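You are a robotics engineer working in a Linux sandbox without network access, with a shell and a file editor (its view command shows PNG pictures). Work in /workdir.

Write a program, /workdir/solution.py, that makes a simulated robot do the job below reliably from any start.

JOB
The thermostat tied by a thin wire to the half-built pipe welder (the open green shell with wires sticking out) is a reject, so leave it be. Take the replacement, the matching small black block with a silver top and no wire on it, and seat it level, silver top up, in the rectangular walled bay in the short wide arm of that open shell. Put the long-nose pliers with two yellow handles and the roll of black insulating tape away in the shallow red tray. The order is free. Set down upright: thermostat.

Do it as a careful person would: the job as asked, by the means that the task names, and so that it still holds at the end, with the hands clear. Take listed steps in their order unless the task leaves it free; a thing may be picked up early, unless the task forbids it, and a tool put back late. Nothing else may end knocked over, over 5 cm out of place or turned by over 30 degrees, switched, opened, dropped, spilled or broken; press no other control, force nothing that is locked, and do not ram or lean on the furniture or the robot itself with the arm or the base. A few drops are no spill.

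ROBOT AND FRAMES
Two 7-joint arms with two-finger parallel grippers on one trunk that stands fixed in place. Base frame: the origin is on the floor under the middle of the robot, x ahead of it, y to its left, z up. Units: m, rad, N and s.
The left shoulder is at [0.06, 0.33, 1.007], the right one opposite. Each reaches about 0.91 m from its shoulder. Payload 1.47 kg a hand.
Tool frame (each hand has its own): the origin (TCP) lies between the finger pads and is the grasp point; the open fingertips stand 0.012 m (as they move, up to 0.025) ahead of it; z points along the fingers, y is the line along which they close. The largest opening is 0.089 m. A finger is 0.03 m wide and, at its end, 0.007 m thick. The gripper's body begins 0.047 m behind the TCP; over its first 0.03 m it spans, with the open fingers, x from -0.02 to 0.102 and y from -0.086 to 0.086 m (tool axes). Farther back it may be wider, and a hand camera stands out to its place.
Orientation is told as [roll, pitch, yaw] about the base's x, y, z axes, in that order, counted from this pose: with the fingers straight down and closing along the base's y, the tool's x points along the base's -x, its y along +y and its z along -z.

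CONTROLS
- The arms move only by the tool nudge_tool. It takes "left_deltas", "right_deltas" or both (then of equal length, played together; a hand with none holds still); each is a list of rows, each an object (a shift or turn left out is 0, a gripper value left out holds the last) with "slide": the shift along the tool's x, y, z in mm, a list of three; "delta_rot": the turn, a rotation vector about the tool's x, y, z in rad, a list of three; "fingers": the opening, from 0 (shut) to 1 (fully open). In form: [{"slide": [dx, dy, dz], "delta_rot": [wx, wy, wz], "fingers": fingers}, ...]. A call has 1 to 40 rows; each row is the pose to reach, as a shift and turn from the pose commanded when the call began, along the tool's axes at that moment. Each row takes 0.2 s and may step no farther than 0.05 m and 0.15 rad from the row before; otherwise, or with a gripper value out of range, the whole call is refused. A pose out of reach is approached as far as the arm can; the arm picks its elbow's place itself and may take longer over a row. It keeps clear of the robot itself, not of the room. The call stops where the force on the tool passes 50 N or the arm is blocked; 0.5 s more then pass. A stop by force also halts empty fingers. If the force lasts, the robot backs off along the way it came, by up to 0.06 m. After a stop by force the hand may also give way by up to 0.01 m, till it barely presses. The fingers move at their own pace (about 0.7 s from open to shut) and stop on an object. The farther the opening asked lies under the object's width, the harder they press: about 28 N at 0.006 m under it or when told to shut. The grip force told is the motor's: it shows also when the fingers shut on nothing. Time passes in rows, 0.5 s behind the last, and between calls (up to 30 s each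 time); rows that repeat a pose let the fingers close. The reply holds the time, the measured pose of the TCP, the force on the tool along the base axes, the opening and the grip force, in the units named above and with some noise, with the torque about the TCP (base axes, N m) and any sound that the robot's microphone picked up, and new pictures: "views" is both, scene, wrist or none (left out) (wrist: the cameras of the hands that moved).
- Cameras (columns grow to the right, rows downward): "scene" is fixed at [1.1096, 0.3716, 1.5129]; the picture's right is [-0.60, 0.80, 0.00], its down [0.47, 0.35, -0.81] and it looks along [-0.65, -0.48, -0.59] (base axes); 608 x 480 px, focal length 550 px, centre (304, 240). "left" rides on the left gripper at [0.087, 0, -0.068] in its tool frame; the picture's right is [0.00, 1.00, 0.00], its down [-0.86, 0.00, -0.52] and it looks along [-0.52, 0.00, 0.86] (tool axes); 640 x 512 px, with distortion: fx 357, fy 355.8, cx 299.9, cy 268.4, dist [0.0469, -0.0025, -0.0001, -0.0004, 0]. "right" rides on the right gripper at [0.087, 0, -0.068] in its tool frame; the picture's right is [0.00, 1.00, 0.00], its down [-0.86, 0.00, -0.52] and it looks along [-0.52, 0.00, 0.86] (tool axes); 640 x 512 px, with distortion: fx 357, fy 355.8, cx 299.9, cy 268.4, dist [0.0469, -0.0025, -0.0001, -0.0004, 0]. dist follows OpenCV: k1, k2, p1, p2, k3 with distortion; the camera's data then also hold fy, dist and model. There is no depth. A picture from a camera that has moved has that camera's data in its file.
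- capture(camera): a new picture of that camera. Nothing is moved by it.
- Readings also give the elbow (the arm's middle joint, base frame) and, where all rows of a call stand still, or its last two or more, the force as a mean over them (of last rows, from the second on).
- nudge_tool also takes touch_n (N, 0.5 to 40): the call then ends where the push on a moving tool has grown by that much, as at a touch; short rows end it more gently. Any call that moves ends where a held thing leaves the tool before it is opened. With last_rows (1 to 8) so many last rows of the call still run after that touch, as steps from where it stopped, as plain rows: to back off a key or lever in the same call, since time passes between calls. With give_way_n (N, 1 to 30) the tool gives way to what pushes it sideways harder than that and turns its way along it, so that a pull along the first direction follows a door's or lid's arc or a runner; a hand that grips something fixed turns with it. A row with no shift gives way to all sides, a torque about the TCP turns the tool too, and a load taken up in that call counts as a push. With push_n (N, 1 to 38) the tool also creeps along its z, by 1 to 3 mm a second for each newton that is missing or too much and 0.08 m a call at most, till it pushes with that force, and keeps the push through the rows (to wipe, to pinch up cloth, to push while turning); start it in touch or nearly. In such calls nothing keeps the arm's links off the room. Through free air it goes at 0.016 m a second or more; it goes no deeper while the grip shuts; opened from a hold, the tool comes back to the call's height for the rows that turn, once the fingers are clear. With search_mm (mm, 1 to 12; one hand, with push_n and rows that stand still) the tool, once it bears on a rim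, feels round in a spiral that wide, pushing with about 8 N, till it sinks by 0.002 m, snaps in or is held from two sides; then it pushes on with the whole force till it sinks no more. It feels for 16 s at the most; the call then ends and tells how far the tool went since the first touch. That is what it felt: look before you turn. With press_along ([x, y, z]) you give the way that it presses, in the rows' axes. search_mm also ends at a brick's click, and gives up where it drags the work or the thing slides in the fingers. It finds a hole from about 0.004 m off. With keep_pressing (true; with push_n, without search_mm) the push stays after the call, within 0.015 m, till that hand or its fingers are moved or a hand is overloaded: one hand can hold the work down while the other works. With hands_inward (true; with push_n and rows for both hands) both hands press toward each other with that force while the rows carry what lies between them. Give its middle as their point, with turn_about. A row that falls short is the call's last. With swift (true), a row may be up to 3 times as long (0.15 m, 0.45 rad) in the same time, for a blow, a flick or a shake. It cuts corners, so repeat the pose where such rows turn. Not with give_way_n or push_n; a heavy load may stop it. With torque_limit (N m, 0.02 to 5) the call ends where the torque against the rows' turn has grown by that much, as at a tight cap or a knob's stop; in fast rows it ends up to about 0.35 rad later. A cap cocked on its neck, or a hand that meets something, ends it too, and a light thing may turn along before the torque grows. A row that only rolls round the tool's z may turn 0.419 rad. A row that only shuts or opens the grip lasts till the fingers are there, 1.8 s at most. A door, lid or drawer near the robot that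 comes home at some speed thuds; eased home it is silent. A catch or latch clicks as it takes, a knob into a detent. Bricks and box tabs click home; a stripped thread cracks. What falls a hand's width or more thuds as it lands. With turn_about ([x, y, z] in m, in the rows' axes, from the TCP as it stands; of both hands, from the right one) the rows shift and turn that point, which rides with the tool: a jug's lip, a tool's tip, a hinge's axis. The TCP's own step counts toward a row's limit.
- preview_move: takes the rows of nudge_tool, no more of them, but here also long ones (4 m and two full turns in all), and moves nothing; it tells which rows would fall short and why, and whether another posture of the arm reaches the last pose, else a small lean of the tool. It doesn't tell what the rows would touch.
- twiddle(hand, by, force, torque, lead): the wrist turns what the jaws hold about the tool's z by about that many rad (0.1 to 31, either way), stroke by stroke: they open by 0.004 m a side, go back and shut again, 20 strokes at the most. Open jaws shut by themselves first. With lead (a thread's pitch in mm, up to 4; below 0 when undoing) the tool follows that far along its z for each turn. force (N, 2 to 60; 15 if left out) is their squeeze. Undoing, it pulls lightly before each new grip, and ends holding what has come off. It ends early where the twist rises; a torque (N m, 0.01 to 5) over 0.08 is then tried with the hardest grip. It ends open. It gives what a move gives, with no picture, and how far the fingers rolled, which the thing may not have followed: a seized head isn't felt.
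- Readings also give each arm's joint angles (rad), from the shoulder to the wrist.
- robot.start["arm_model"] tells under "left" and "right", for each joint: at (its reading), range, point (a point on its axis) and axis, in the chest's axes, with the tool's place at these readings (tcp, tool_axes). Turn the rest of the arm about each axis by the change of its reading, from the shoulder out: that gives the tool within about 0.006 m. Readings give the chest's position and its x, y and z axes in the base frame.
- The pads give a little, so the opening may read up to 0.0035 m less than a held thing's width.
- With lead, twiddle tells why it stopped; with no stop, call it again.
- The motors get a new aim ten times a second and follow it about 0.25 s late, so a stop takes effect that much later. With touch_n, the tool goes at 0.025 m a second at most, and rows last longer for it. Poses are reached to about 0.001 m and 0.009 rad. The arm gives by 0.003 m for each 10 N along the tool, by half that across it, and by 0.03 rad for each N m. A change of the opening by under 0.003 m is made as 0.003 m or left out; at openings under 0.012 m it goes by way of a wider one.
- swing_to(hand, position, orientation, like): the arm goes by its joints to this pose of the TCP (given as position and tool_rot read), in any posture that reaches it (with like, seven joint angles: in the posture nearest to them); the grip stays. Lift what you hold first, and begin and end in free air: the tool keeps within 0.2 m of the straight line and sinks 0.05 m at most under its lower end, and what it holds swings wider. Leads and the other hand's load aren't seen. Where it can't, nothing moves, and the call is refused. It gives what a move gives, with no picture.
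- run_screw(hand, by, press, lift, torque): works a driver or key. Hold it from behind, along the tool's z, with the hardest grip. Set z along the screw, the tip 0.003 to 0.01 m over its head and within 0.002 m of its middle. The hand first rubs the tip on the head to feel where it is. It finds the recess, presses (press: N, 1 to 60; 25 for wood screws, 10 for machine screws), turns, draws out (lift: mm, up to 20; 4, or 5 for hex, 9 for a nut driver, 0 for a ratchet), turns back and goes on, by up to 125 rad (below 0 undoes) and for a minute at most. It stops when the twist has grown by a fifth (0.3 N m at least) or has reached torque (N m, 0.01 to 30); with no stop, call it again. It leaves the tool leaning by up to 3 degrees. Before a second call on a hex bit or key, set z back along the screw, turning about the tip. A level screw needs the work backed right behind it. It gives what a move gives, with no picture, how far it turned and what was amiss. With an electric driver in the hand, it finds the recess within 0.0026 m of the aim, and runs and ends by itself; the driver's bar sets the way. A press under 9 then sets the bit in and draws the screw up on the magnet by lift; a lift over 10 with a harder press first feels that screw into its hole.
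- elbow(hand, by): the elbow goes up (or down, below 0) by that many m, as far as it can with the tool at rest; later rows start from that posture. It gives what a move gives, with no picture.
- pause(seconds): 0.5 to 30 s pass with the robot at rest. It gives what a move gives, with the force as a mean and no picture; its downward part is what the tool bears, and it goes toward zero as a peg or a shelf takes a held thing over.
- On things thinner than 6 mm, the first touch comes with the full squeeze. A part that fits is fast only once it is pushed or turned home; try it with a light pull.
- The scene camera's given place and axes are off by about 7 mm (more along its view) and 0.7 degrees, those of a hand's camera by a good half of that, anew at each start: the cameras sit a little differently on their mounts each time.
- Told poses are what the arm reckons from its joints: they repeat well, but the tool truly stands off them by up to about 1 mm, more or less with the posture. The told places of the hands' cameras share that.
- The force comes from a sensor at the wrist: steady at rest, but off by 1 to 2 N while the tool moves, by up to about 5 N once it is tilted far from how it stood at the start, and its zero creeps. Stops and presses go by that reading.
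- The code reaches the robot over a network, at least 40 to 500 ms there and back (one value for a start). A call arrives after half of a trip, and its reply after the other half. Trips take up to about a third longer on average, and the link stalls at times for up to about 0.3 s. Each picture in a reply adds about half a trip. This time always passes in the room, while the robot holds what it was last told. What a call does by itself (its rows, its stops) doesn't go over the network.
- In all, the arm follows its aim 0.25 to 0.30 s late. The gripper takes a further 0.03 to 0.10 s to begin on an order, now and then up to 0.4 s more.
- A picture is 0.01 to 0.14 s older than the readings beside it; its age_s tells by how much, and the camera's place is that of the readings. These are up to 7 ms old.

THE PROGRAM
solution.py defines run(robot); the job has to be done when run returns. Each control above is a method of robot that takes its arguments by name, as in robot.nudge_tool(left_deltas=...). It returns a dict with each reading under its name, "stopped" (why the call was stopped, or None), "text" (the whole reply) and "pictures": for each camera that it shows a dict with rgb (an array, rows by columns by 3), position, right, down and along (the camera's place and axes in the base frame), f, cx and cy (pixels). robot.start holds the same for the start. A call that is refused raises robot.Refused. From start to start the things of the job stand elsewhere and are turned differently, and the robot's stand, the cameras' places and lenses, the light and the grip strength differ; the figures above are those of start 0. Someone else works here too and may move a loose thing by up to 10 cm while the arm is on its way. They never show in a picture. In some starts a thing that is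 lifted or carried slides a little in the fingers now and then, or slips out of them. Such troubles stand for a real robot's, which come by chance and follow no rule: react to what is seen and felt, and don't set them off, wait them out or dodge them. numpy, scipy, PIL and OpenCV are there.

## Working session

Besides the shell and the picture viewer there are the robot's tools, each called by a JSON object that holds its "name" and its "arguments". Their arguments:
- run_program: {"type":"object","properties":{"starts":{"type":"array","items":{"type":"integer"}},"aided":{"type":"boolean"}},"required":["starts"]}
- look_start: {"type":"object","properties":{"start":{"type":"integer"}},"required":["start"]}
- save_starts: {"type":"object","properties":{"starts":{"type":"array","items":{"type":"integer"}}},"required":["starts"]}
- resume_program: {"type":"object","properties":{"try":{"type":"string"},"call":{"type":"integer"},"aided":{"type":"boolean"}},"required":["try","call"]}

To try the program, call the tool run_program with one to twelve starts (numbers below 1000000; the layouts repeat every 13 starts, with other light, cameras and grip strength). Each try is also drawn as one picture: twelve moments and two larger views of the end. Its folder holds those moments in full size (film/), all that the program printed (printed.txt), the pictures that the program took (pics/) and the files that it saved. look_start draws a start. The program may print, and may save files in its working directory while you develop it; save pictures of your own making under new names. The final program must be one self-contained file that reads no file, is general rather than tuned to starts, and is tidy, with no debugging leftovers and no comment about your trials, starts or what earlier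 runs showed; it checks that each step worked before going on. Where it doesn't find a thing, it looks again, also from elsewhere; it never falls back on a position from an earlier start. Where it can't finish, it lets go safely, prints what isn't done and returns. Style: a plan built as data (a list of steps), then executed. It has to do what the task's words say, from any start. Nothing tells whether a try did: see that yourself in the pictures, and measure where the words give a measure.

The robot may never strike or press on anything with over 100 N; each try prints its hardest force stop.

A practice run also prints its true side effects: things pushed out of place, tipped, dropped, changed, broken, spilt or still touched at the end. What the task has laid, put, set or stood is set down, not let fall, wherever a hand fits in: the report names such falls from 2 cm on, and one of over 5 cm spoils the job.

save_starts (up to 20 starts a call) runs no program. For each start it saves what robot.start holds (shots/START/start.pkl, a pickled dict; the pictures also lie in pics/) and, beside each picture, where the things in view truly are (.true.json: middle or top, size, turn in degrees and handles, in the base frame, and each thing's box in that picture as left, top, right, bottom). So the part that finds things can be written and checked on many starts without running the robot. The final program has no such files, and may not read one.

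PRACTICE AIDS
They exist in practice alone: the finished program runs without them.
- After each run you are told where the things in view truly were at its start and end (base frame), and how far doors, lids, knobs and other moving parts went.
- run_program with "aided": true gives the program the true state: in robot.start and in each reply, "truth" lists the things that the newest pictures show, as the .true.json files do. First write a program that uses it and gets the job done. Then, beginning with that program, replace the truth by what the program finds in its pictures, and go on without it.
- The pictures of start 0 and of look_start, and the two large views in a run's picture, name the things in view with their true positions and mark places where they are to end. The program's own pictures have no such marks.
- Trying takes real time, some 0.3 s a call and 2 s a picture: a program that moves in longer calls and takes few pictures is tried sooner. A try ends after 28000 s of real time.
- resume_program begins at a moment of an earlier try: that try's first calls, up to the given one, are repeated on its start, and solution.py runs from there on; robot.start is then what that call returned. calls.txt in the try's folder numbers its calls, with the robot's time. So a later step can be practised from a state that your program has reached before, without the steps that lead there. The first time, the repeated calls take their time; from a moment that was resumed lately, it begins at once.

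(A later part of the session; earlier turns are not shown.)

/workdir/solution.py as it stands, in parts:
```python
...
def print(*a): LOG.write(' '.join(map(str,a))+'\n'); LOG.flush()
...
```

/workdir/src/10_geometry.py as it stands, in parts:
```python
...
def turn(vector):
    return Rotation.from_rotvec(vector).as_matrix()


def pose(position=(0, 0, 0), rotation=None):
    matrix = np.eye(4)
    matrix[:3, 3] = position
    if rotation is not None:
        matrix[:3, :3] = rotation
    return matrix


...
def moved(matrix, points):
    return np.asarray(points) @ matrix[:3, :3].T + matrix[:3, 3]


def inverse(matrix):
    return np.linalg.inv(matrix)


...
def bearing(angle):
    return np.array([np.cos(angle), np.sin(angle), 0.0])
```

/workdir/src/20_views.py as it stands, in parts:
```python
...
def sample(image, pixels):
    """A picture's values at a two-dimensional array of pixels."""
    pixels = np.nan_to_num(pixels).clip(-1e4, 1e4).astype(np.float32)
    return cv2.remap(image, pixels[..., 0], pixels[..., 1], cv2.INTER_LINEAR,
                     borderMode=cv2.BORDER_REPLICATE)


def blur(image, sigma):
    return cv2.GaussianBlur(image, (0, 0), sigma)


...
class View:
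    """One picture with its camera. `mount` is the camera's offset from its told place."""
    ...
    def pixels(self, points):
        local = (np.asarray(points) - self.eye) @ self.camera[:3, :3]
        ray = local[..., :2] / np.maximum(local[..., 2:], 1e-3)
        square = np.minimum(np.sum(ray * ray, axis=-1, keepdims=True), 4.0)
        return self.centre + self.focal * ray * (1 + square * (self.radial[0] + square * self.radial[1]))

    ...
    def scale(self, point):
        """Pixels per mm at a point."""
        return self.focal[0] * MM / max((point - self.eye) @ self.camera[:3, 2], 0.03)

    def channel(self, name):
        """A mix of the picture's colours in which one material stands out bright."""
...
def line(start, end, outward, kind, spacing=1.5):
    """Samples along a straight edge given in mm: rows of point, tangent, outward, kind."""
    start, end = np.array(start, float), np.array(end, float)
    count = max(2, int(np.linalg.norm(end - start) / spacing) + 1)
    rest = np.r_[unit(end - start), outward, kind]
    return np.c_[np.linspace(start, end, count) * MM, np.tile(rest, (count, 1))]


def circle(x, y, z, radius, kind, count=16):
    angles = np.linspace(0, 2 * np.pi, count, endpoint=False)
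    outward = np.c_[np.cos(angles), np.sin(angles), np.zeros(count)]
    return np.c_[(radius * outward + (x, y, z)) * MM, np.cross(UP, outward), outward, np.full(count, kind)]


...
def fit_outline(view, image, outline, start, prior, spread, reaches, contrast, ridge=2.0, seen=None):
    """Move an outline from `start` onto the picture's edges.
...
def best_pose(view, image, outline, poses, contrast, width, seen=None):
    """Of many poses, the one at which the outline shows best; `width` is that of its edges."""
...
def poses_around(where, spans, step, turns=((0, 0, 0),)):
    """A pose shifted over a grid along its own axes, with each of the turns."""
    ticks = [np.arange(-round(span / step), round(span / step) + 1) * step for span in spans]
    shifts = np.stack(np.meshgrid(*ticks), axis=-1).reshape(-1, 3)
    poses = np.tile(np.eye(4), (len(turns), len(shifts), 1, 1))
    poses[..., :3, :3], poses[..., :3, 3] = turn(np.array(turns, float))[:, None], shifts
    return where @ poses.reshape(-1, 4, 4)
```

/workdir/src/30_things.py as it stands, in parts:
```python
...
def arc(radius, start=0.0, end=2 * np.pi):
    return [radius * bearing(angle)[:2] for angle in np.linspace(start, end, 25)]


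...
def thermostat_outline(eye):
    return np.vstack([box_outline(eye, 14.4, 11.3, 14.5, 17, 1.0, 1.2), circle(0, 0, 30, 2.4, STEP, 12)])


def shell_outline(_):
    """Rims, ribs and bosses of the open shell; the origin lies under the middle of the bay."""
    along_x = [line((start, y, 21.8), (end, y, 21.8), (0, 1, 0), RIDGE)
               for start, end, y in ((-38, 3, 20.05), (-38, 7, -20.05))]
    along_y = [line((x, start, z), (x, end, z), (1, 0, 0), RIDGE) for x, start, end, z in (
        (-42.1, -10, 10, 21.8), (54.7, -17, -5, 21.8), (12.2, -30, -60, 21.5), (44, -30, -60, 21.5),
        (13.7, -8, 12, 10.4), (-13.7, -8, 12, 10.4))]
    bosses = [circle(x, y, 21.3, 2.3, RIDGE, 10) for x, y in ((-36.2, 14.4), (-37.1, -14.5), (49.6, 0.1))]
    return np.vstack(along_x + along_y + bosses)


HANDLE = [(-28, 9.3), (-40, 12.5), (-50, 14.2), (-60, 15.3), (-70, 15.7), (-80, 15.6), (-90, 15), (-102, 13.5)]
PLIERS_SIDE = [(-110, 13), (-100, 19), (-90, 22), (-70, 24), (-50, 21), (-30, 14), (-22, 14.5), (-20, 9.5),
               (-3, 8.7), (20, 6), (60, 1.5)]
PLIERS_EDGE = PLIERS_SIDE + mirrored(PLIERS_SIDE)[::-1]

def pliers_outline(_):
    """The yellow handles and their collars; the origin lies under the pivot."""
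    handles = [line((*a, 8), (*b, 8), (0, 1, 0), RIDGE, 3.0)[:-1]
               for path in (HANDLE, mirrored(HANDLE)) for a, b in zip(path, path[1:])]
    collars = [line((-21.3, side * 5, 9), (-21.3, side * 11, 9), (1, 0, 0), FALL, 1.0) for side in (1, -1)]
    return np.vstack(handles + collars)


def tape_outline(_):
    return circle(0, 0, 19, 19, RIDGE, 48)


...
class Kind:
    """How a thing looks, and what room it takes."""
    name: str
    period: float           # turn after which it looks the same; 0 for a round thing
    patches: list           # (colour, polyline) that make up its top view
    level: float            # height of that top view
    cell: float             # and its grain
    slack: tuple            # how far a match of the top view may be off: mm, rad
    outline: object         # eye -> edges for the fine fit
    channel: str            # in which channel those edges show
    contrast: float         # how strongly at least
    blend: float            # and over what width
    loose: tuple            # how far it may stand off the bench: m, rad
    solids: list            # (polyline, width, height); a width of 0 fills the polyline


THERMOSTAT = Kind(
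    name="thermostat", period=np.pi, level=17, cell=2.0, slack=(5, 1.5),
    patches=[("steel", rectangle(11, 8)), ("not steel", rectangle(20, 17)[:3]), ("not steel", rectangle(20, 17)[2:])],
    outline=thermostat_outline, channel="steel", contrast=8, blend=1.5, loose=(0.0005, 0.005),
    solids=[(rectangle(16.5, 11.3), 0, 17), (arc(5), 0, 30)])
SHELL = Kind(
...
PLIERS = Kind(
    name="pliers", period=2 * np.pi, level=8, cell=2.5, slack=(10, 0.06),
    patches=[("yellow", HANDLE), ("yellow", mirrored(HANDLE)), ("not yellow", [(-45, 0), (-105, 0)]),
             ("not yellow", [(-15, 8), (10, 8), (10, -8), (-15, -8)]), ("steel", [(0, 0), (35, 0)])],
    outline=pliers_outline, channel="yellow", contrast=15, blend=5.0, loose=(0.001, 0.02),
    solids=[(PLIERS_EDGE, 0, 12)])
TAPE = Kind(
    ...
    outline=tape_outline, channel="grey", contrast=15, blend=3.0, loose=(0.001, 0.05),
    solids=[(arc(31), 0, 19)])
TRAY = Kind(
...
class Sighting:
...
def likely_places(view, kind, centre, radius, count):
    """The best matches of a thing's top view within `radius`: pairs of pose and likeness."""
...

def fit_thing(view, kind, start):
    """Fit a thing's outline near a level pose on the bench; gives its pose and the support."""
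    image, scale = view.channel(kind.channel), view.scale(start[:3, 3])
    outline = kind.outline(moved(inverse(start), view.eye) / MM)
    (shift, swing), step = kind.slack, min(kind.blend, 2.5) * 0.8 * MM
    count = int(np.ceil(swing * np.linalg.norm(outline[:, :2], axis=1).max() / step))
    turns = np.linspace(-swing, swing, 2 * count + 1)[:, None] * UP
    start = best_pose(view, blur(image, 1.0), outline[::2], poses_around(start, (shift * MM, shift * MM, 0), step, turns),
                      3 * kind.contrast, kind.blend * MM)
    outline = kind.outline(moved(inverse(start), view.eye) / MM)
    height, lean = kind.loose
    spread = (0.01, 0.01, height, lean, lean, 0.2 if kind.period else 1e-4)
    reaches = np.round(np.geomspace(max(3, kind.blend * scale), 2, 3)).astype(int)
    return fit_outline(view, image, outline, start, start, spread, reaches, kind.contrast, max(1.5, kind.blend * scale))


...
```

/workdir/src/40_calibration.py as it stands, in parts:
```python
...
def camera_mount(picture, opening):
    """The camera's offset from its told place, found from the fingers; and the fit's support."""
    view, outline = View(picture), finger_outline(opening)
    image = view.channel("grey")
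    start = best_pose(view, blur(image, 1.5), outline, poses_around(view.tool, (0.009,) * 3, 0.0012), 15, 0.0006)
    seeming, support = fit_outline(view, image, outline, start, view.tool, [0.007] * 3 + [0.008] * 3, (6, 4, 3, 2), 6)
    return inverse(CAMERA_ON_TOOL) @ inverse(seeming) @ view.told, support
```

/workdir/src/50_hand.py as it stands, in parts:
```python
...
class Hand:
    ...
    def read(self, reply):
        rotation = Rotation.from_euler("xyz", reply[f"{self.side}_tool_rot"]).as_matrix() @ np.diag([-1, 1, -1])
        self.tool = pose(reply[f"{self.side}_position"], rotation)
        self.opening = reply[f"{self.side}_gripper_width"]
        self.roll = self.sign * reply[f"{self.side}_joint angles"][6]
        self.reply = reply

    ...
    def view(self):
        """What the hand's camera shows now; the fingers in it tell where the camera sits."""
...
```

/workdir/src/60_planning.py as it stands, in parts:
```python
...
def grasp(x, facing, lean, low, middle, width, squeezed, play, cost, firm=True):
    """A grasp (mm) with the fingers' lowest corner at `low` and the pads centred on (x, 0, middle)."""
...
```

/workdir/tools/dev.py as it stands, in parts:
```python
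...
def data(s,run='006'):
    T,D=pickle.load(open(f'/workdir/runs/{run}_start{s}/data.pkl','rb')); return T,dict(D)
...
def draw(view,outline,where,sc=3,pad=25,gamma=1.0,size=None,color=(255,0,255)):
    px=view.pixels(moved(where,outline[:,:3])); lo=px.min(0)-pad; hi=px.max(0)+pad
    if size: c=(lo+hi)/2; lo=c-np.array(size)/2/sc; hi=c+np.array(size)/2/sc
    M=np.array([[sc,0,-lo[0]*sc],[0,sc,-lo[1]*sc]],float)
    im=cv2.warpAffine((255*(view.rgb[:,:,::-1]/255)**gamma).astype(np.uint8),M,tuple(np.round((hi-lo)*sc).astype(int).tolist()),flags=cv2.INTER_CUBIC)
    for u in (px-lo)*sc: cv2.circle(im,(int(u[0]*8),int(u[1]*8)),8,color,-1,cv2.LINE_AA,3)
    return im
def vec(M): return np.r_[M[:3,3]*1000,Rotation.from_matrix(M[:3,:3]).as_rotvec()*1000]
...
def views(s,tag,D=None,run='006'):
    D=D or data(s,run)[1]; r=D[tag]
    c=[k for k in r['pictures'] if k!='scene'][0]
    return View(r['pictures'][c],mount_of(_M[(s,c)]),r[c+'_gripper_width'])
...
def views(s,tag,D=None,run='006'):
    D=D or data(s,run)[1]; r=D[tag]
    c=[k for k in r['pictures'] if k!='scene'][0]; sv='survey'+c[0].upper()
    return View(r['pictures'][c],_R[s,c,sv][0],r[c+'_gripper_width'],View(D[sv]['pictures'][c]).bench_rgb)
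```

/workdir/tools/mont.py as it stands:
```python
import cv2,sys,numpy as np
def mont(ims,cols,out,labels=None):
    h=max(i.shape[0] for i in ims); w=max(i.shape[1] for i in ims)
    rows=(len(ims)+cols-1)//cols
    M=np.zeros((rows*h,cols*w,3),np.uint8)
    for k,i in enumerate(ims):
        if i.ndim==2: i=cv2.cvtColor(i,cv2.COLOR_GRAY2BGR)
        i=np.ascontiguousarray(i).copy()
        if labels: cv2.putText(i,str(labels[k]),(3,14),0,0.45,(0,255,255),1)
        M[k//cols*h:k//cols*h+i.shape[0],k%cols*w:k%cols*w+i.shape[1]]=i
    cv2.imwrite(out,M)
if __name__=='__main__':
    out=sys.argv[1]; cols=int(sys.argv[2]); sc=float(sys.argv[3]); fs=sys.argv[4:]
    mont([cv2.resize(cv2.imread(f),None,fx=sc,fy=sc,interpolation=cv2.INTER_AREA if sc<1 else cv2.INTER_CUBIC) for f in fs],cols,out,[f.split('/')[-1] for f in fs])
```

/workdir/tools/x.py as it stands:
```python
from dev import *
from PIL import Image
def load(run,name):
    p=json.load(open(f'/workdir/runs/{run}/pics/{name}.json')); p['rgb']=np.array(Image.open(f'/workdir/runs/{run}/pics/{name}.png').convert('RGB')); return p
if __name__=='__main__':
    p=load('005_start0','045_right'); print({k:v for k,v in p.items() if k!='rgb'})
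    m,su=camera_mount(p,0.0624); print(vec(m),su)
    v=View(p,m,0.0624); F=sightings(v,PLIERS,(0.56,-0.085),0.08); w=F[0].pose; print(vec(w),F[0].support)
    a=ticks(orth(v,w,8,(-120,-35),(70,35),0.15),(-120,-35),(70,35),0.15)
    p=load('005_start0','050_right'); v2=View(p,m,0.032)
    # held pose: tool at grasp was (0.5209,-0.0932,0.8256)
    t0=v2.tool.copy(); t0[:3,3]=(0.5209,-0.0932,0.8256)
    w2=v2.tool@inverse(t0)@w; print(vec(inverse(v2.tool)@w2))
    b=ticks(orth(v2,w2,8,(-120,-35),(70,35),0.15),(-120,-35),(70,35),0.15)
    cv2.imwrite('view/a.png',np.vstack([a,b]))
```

View /workdir/view/a.png

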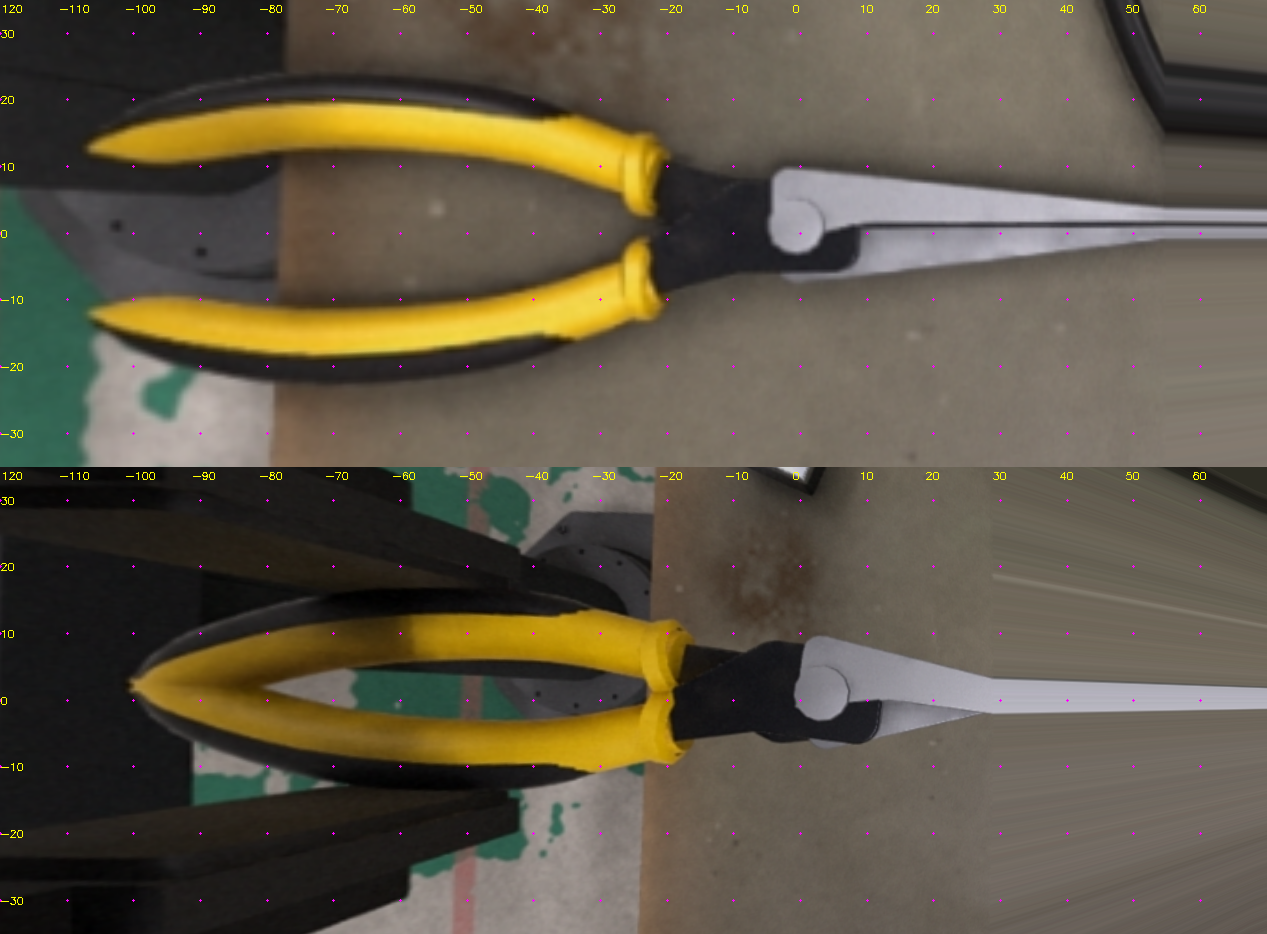

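```bash
cd /workdir; python - <<'E'
p='src/30_things.py'; s=open(p).read()
a=s.index("def pliers_outline(_):"); b=s.index("def tape_outline")
s=s[:a]+'''def pliers_outline(_, squeeze=0.0):
    """The yellow of the handles, each turned inward by `squeeze`; the origin lies under the pivot."""
    outer = [(-40, 16.6, 9.5), (-60, 18.7, 9.5), (-72, 19, 9.5), (-82, 18.5, 9.5), (-92, 17, 9), (-106, 13.5, 7)]
    inner = [(-29, 5.6, 7), (-40, 9, 7), (-50, 11.2, 7), (-62, 12.4, 7), (-72, 12.4, 7), (-82, 11.5, 7)]
    edges = np.vstack([line(a, b, (0, outward, 0), FALL, 3.5)[:-1]
                       for path, outward in ((outer, 1), (inner, -1)) for a, b in zip(path, path[1:])]
                      + [line((-21.3, 5, 9), (-21.3, 11, 9), (1, 0, 0), FALL, 1.0),
                         line((-28, 13, 6), (-35, 16.2, 6), (0, 1, 0), FALL, 2.0)])
    edges[:, :9] = (edges[:, :9].reshape(-1, 3) @ turn(squeeze * UP).T).reshape(-1, 9)
    return np.vstack([edges, edges * ([1, -1, 1] * 3 + [1])])


'''+s[b:]
s=s.replace('''outline=pliers_outline, channel="yellow", contrast=15, blend=5.0, loose=(0.001, 0.02),
    solids=[(PLIERS_EDGE, 0, 12)])''','''outline=pliers_outline, channel="yellow", contrast=15, blend=3.0, loose=(0.0005, 0.008),
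    solids=[(PLIERS_EDGE, 0, 11)])''')
s=s.replace('''PLIERS_SIDE = [(-110, 13), (-100, 19), (-90, 22), (-70, 24), (-50, 21), (-30, 14), (-22, 14.5), (-20, 9.5),
               (-3, 8.7), (20, 6), (60, 1.5)]''','''PLIERS_SIDE = [(-108, 13), (-100, 18), (-90, 21.5), (-70, 23.5), (-50, 20.5), (-30, 14), (-22, 14), (-20, 9.5),
               (-3, 8.7), (20, 6), (60, 1.5)]''')
open(p,'w').write(s)
E
python tools/t1.py pl
```

```text
surveyR 1 GOOD 0.99 0.92 [-1.9 -0.8 -0.  -0.3] 0.79 0.79 [-1.  -1.  -0.  -0.6] | bad 0.86 0.67 (0.54 -0.09)
surveyR 2 GOOD 0.99 0.92 [-1.8  3.   0.  -0.5] | bad 0.82 0.68 (0.51 -0.08)
surveyR 3 GOOD 0.99 0.92 [-2.9 -0.3  0.1 -0.6] 0.81 0.90 [-2.6 -0.3  0.  -0.7] | bad 0.83 0.74 (0.53 -0.09)
surveyR 4 GOOD 0.98 0.91 [ 1.4  1.2  0.  -0.9] | bad 0.91 0.68 (0.58 -0.04) 0.79 0.67 (0.58 -0.04)
surveyR 5 GOOD 0.99 0.94 [ 0.4  0.1 -0.  -0.2] 0.81 0.88 [ 1.  -0.1 -0.  -0.5] | bad 0.83 0.69 (0.48 -0.09)
surveyR 6 GOOD 0.99 0.94 [ 0.6  0.6 -0.  -0.4] 0.89 0.92 [ 0.9  0.5 -0.  -0.5] | bad 0.80 0.69 (0.48 -0.09)
surveyR 7 GOOD 0.99 0.96 [ 0.2 -0.5  0.   0.6] | bad
surveyR 8 GOOD 0.98 0.92 [ 0.2 -0.1  0.  -0.2] 0.80 0.91 [ 0.6 -0.1  0.  -0.2] | bad 0.83 0.71 (0.53 -0.14)
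surveyR 9 GOOD 0.99 0.91 [ 1.   2.2  0.  -0.4] 0.82 0.91 [ 1.3  2.1  0.  -0.5] | bad 0.86 0.71 (0.53 -0.09)
surveyR 10 GOOD 0.99 0.92 [-1.2  3.   0.   0.1] 0.85 0.94 [-0.9  2.8  0.  -0.1] | bad
surveyR 11 GOOD 0.98 0.88 [-0.2  0.7  0.  -0.5] 0.78 0.94 [ 0.   0.7 -0.  -0.5] | bad
surveyR 12 GOOD 0.99 0.91 [-0.1  0.6  0.1 -0.2] 0.82 0.91 [-0.1  0.6  0.1 -0.2] | bad 0.90 0.68 (0.58 -0.05)
== surveyR [-0.35  0.81  0.02 -0.29] [1.25 1.25 0.03 0.35] 7.7s
pliers 1 GOOD 0.99 0.92 [-1.3 -0.6 -0.   0.3] | bad
pliers 2 GOOD 0.99 0.91 [-0.9  1.7  0.1 -0.1] 0.79 0.92 [-0.9  1.6  0.1 -0.2] | bad
pliers 3 GOOD 0.99 0.91 [-2.  -2.9  0.  -0. ] | bad
pliers 4 GOOD 0.99 0.92 [-0.2 -0.5 -0.  -0. ] | bad
pliers 5 GOOD 0.99 0.92 [-1.2 -0.2 -0.   0.1] | bad
pliers 6 GOOD 0.99 0.92 [ 0.3  0.6 -0.1  0.1] 0.82 0.78 [ 2.   0.8 -0.1  0.2] | bad
pliers 7 GOOD 0.98 0.92 [ 0.5 -0.6 -0.1  0.2] 0.79 0.71 [-4.  -1.7 -0.2  1.4] | bad
pliers 8 GOOD 0.97 0.91 [-0.6 -0.5  0.1  0.1] 0.82 0.81 [ 0.  -0.5  0.   0.1] | bad
pliers 9 GOOD 0.99 0.91 [1.  0.8 0.1 0.1] 0.85 0.78 [1.6 0.8 0.1 0.1] | bad
pliers 10 GOOD 0.99 0.91 [-1.1  1.6  0.   0.6] | bad
pliers 11 GOOD 0.99 0.92 [-1.1 -0.2  0.1 -0.2] | bad
pliers 12 GOOD 0.99 0.92 [-0.6 -0.8 -0.   0.3] 0.86 0.78 [ 0.3 -0.7 -0.1  0.3] | bad
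== pliers [-0.59 -0.15  0.01  0.12] [0.83 1.18 0.06 0.21] 3.1s
```

```bash
cd /workdir; python - <<'E'
p='src/30_things.py'; s=open(p).read()
a=s.index("def fit_thing(")
s=s[:a]+'''def fine_fit(view, kind, outline, start, prior, spread, seen=None):
    width = kind.blend * view.scale(start[:3, 3])
    reaches = np.round(np.geomspace(max(3, width), 2, 3)).astype(int)
    return fit_outline(view, view.channel(kind.channel), outline, start, prior, spread, reaches,
                       kind.contrast, max(1.5, width), seen)


def fit_thing(view, kind, start, loose=None):
    """Fit a thing's outline near a pose in which it would rest; gives its pose and the support."""
    outline = kind.outline(moved(inverse(start), view.eye) / MM)
    (shift, swing), step = kind.slack, min(kind.blend, 2.5) * 0.8 * MM
    count = int(np.ceil(swing * np.linalg.norm(outline[:, :2], axis=1).max() / step))
    poses = poses_around(start, (shift * MM, shift * MM, 0), step, np.linspace(-swing, swing, 2 * count + 1)[:, None] * UP)
    start = best_pose(view, blur(view.channel(kind.channel), 1.0), outline[::2], poses, 3 * kind.contrast, kind.blend * MM)
    height, lean = loose or kind.loose
    spread = (0.01, 0.01, height, lean, lean, 0.2 if kind.period else 1e-4)
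    return fine_fit(view, kind, kind.outline(moved(inverse(start), view.eye) / MM), start, start, spread)


def fit_held(view, kind, expected, pads):
    """Fit a thing in the fingers, which may have slid and turned about `pads` (in its own frame)."""
    outline, prior = kind.outline(moved(inverse(expected), view.eye) / MM, *kind.squeeze), expected @ pose(pads)
    outline[:, :3] -= pads
    poses = poses_around(prior, (0.014, 0, 0.007), 0.0014, np.outer(np.arange(-0.6, 0.61, 0.075), (0, 1, 0)))
    coarse = best_pose(view, blur(view.channel(kind.channel), 2.0), outline, poses, 3 * kind.contrast, kind.blend * MM, view.frame)
    fits = [fine_fit(view, kind, outline, start, prior, spread, view.frame) for start, spread in (
        (prior, (0.003, 0.0005, 0.0005, 0.005, 0.02, 0.01)), (coarse, (0.01, 0.001, 0.004, 0.01, 0.2, 0.03)))]
    where, support = fits[1] if fits[1][1] > fits[0][1] + 0.1 else fits[0]
    return where @ pose(-pads), support


def sightings(view, kind, centre, radius, count=3, resting=lambda where: where, loose=None):
    """Everything like that thing within `radius` of `centre`, the best first."""
    found = []
    for start, likeness in likely_places(view, kind, np.asarray(centre), radius, count):
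        where, support = fit_thing(view, kind, resting(start), loose)
        found.append(Sighting(where, likeness, support))
    return sorted(found, key=lambda sighting: -sighting.quality)


def wire_strength(view, where):
    """How brightly the best thin line shows that leads away from a thermostat."""
    grey = np.log(view.channel("grey") + 8)
    ridges = blur(cv2.morphologyEx(grey, cv2.MORPH_TOPHAT, np.ones((5, 5), np.uint8)), 0.6)
    rays = np.array([bearing(angle) for angle in np.linspace(0, 2 * np.pi, 360, endpoint=False)])
    points = np.arange(0.022, 0.04, 0.0005)[:, None, None] * rays + 0.016 * UP
    best = np.full(len(rays), np.inf)
    for ring in sample(ridges, view.pixels(moved(where, points))):
        best = np.minimum(np.max([np.roll(best, step) for step in (-1, 0, 1)], axis=0), ring)
    return best.max()
'''
s=s.replace('''    solids: list            # (polyline, width, height); a width of 0 fills the polyline
''','''    solids: list            # (polyline, width, height); a width of 0 fills the polyline
    squeeze: tuple = ()     # how its outline changes in a grip
''')
s=s.replace("solids=[(PLIERS_EDGE, 0, 11)])","solids=[(PLIERS_EDGE, 0, 11)], squeeze=(0.122,))")
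open(p,'w').write(s)
E
cat > tools/t5.py <<'E'
from dev import *
from x import load
ims=[];lab=[]
# wire test
for s in range(1,13):
    T,D=data(s); out=[]
    bay=np.array(T['thermostat bay of the half-built welder']['top'])
    for tag,c in (('reject',bay+[0.095,0.05,0]),('thermostat',np.array([t for t in D['thermostat']['truth'] if t['name']=='spare thermostat'][0]['centre']))):
        v=views(s,tag,D); F=sightings(v,THERMOSTAT,c,0.03)
        if F: out+=[tag,'%.2f %.2f wire %.2f'%(F[0].likeness,F[0].support,wire_strength(v,F[0].pose))]
        if F and tag=='reject':
            ims.append(draw(v,circle(0,0,16,22,0,24),F[0].pose,sc=1.5,size=(300,300))); lab.append(str(s))
    print(s,*out)
p=load('005_start0','045_right'); m,su=camera_mount(p,0.0624)
for n in ('050','054','035','040'):
    v=View(load('005_start0',n+'_right'),m,0.032)
    g=grasp(-62 if n>'045' else -45,0,0,1.5,6,48,32,3,0); e=v.tool@inverse(g.tool)
    w,su=fit_held(v,PLIERS,e,np.array([-.062,0,.006])); print(n,vec(inverse(e)@w),su)
    ims.append(draw(v,pliers_outline(0,0.122),w,sc=1,size=(300,300))); lab.append(n)
p=load('003_start0','048_left'); m,su=camera_mount(p,0.0883); print(su)
for n in ('037','038','040','041','042','043','044','045'):
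    v=View(load('003_start0',n+'_left'),m,0.0228)
    g=grasp(0,0,0,9.6,15.5,22.8,22.8,3,0); e=v.tool@inverse(g.tool)
    w,su=fit_held(v,THERMOSTAT,e,np.array([0,0,.015])); print(n,vec(inverse(e)@w),su)
    ims.append(draw(v,thermostat_outline(moved(inverse(w),v.eye)/MM),w,sc=2.5,size=(300,300))); lab.append(n)
mont(ims,6,'view/a.png',lab)
E
python tools/t5.py
```

```text
1 reject 0.94 0.95 wire 0.40 thermostat 1.00 0.97 wire 0.02
2 reject 0.95 0.96 wire 0.34 thermostat 0.99 0.97 wire 0.02
3 reject 0.95 0.97 wire 0.34 thermostat 1.00 0.96 wire 0.02
4 reject 0.94 0.94 wire 0.43 thermostat 1.00 0.96 wire 0.01
5 reject 0.94 0.96 wire 0.43 thermostat 1.00 0.96 wire 0.01
6 reject 0.96 0.96 wire 0.42 thermostat 1.00 0.95 wire 0.05
7 reject 0.94 0.96 wire 0.36 thermostat 1.00 1.00 wire 0.02
8 reject 0.95 0.96 wire 0.36 thermostat 1.00 0.96 wire 0.01
9 reject 0.96 1.00 wire 0.35 thermostat 1.00 0.97 wire 0.01
10 reject 0.96 0.95 wire 0.31 thermostat 1.00 0.96 wire 0.00
11 reject 0.95 0.98 wire 0.37 thermostat 1.00 0.96 wire 0.01
12 reject 0.95 1.00 wire 0.34 thermostat 0.99 1.00 wire 0.09
050 [ 2.02  0.05 -1.09  0.3   7.09 -1.04] 0.6538461538461539
054 [ 7.59  0.11 -0.63  0.02  4.35  1.44] 0.6794871794871795
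035 [-0.06  0.29 -4.32  0.54 27.93  3.73] 0.717948717948718
040 [  2.57   0.7    2.12  -0.07 -46.12   8.99] 0.5384615384615384
0.873015873015873
037 [ -0.83   0.11  -0.96  -0.44 -51.44   6.69] 0.776595744680851
038 [-1.9   0.14 -0.72  0.39 -4.69  5.74] 0.5957446808510638
040 [ -5.34  -0.03  -3.23  -0.57 100.72  -2.74] 0.7340425531914894
041 [  0.49  -0.18  -1.24   0.6  -62.73  -1.56] 0.648936170212766
042 [  0.22  -0.07  -1.44   0.77 -59.24   0.34] 0.7446808510638298
043 [  0.35  -0.09  -1.45   0.68 -63.78   0.  ] 0.7446808510638298
044 [ -1.56  -0.04  -3.28   0.85 -47.94  -8.53] 0.8617021276595744
045 [ -1.54  -0.03  -3.21   1.05 -47.79  -5.61] 0.851063829787234
```

View /workdir/view/a.png

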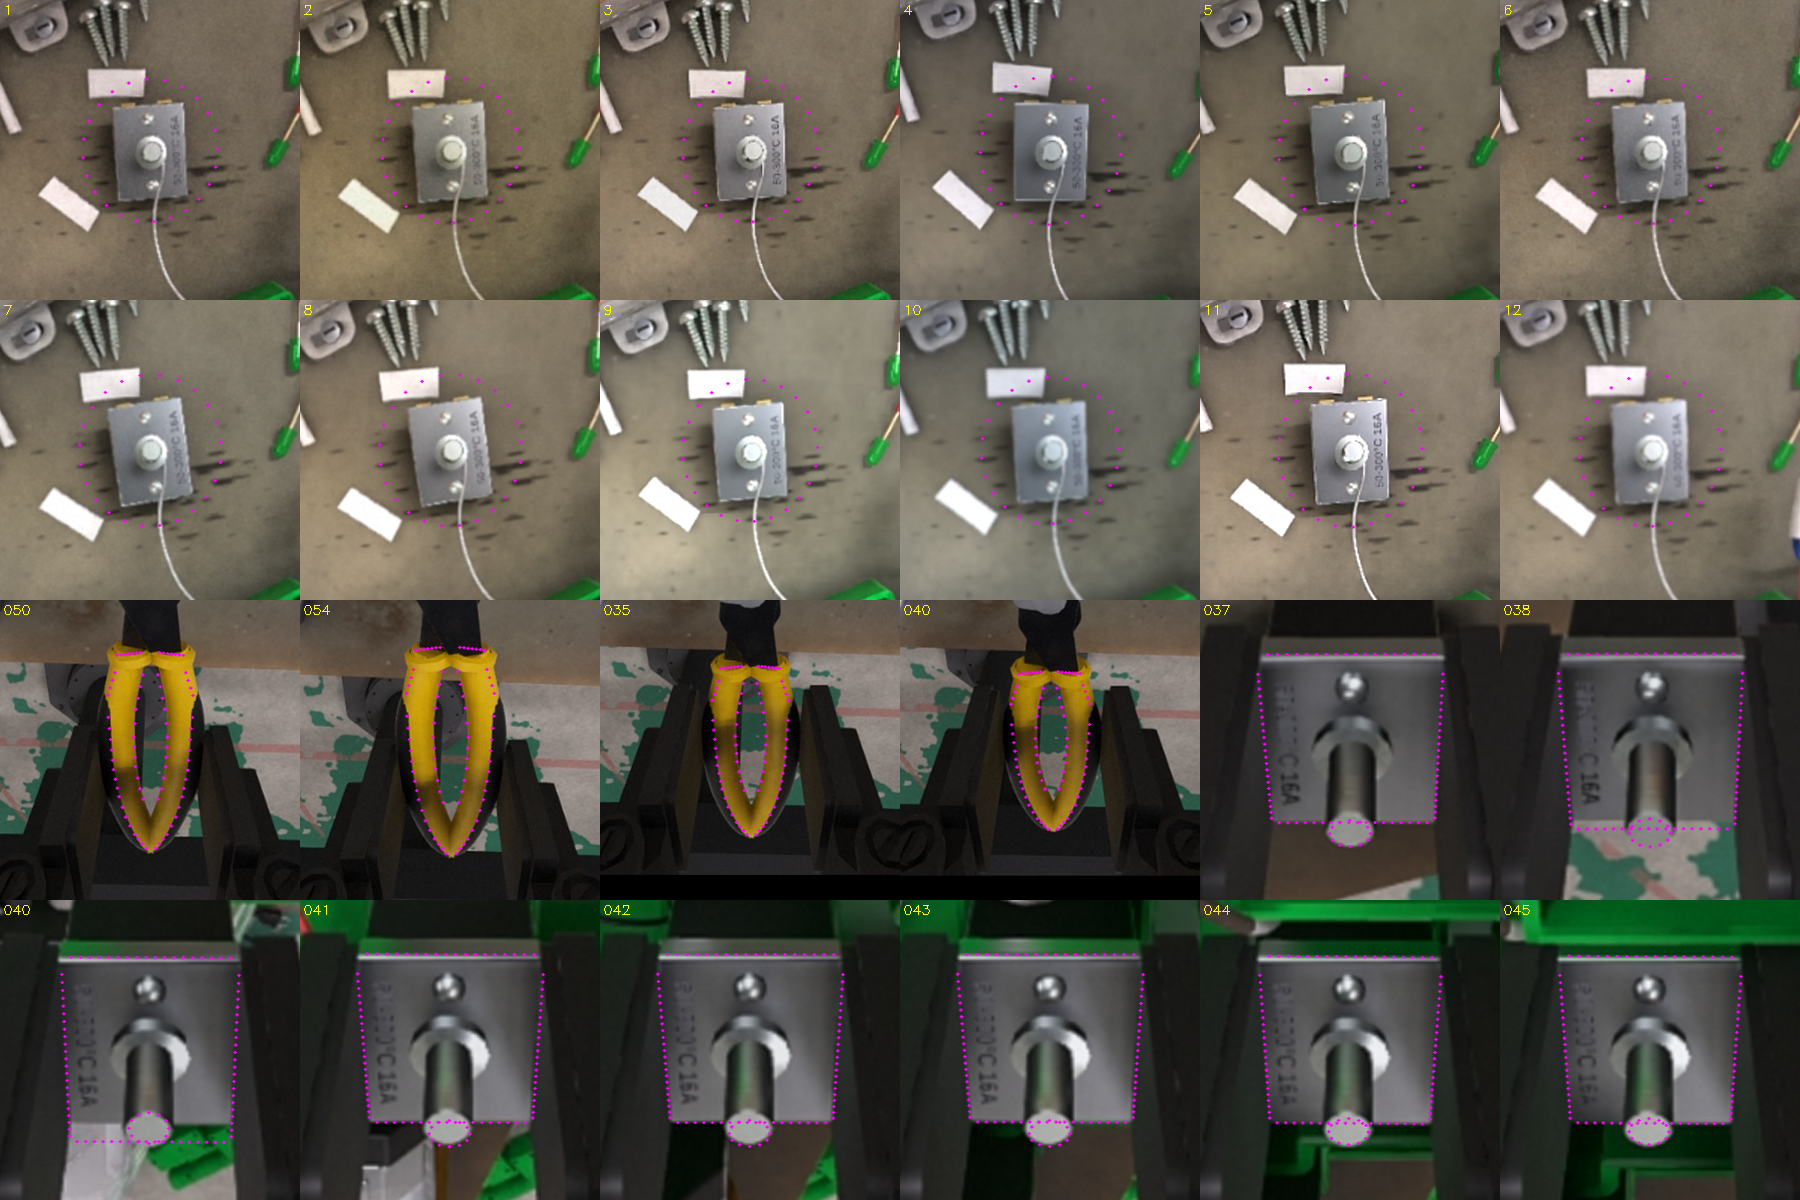

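```bash
cd /workdir; python - <<'E'
p='src/30_things.py'; s=open(p).read()
s=s.replace('''    squeeze: tuple = ()     # how its outline changes in a grip
''','''    held: object = None     # its edges as they show between the fingers
''')
s=s.replace(", squeeze=(0.122,))",", held=pliers_outline(None, 0.122))")
s=s.replace("solids=[(arc(31), 0, 19)])","solids=[(arc(31), 0, 19)], held=tape_outline(None))")
s=s.replace("(arc(5), 0, 30)])","(arc(5), 0, 30)], held=HELD_THERMOSTAT)")
s=s.replace('''def shell_outline(_):''','''HELD_THERMOSTAT = np.vstack([
    line((14.2, -10, 16.8), (14.2, 10, 16.8), (1, 0, 0), RIDGE), circle(0, 0, 30, 2.4, FALL, 24),
    *[line((-14.4, side * 4, 17), (-14.4, side * 10, 17), (-1, 0, 0), STEP) for side in (1, -1)],
    *[line((-13, side * 11.3, 17), (13, side * 11.3, 17), (0, side, 0), FALL) for side in (1, -1)]])


def shell_outline(_):''')
a=s.index("def fit_held("); b=s.index("def sightings(")
s=s[:a]+'''def fit_held(view, kind, expected, pads):
    """Fit a thing in the fingers, which may have slid and turned about `pads` (in its own frame)."""
    outline, prior = kind.held - np.r_[pads, np.zeros(7)], expected @ pose(pads)
    poses = poses_around(prior, (0.012, 0, 0.007), 0.0012, np.outer(np.arange(-0.6, 0.61, 0.075), (0, 1, 0)))
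    coarse = best_pose(view, blur(view.channel(kind.channel), 1.5), outline, poses, 3 * kind.contrast, kind.blend * MM, view.frame)
    fits = [fine_fit(view, kind, outline, start, prior, spread, view.frame) for start, spread in (
        (prior, (0.001, 0.0005, 0.001, 0.005, 0.02, 0.01)), (coarse, (0.005, 0.001, 0.005, 0.01, 0.15, 0.03)))]
    where, support = fits[1] if fits[1][1] > fits[0][1] + 0.1 else fits[0]
    return where @ pose(-pads), support


'''+s[b:]
open(p,'w').write(s)
E
sed -i 's/for s in range(1,13):/for s in range(0):/; s/pliers_outline(0,0.122)/PLIERS.held/; s/thermostat_outline(moved(inverse(w),v.eye)\/MM)/THERMOSTAT.held/' tools/t5.py; python tools/t5.py
```

```text
050 [ 1.06 -0.03 -2.79  0.36 19.57 -1.75] 0.6794871794871795
054 [ 4.45  0.07 -2.4   0.3   3.8   0.74] 0.6025641025641025
035 [ 0.72  0.39 -2.65  0.23 12.94  4.85] 0.7307692307692307
040 [  0.54   0.39  -0.73   0.08 -29.39   7.33] 0.6538461538461539
0.873015873015873
037 [  0.22   0.18  -0.12   1.4  -10.99   3.75] 0.7142857142857143
038 [ -0.11   0.15  -0.55   0.91 -10.25   4.18] 0.7857142857142857
040 [  0.96  -0.22  -0.99  -2.48 -15.77   0.94] 0.7142857142857143
041 [  0.96  -0.15  -0.97  -1.04 -15.99   3.47] 0.6904761904761905
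042 [  0.86  -0.04  -1.    -0.15 -13.54   2.49] 0.7261904761904762
043 [  0.83  -0.09  -1.09  -0.54 -15.21   3.01] 0.7261904761904762
044 [  0.71  -0.12  -1.21  -1.58 -14.47  -1.28] 0.7380952380952381
045 [  0.72  -0.08  -1.2   -1.24 -15.28  -1.51] 0.7261904761904762
```

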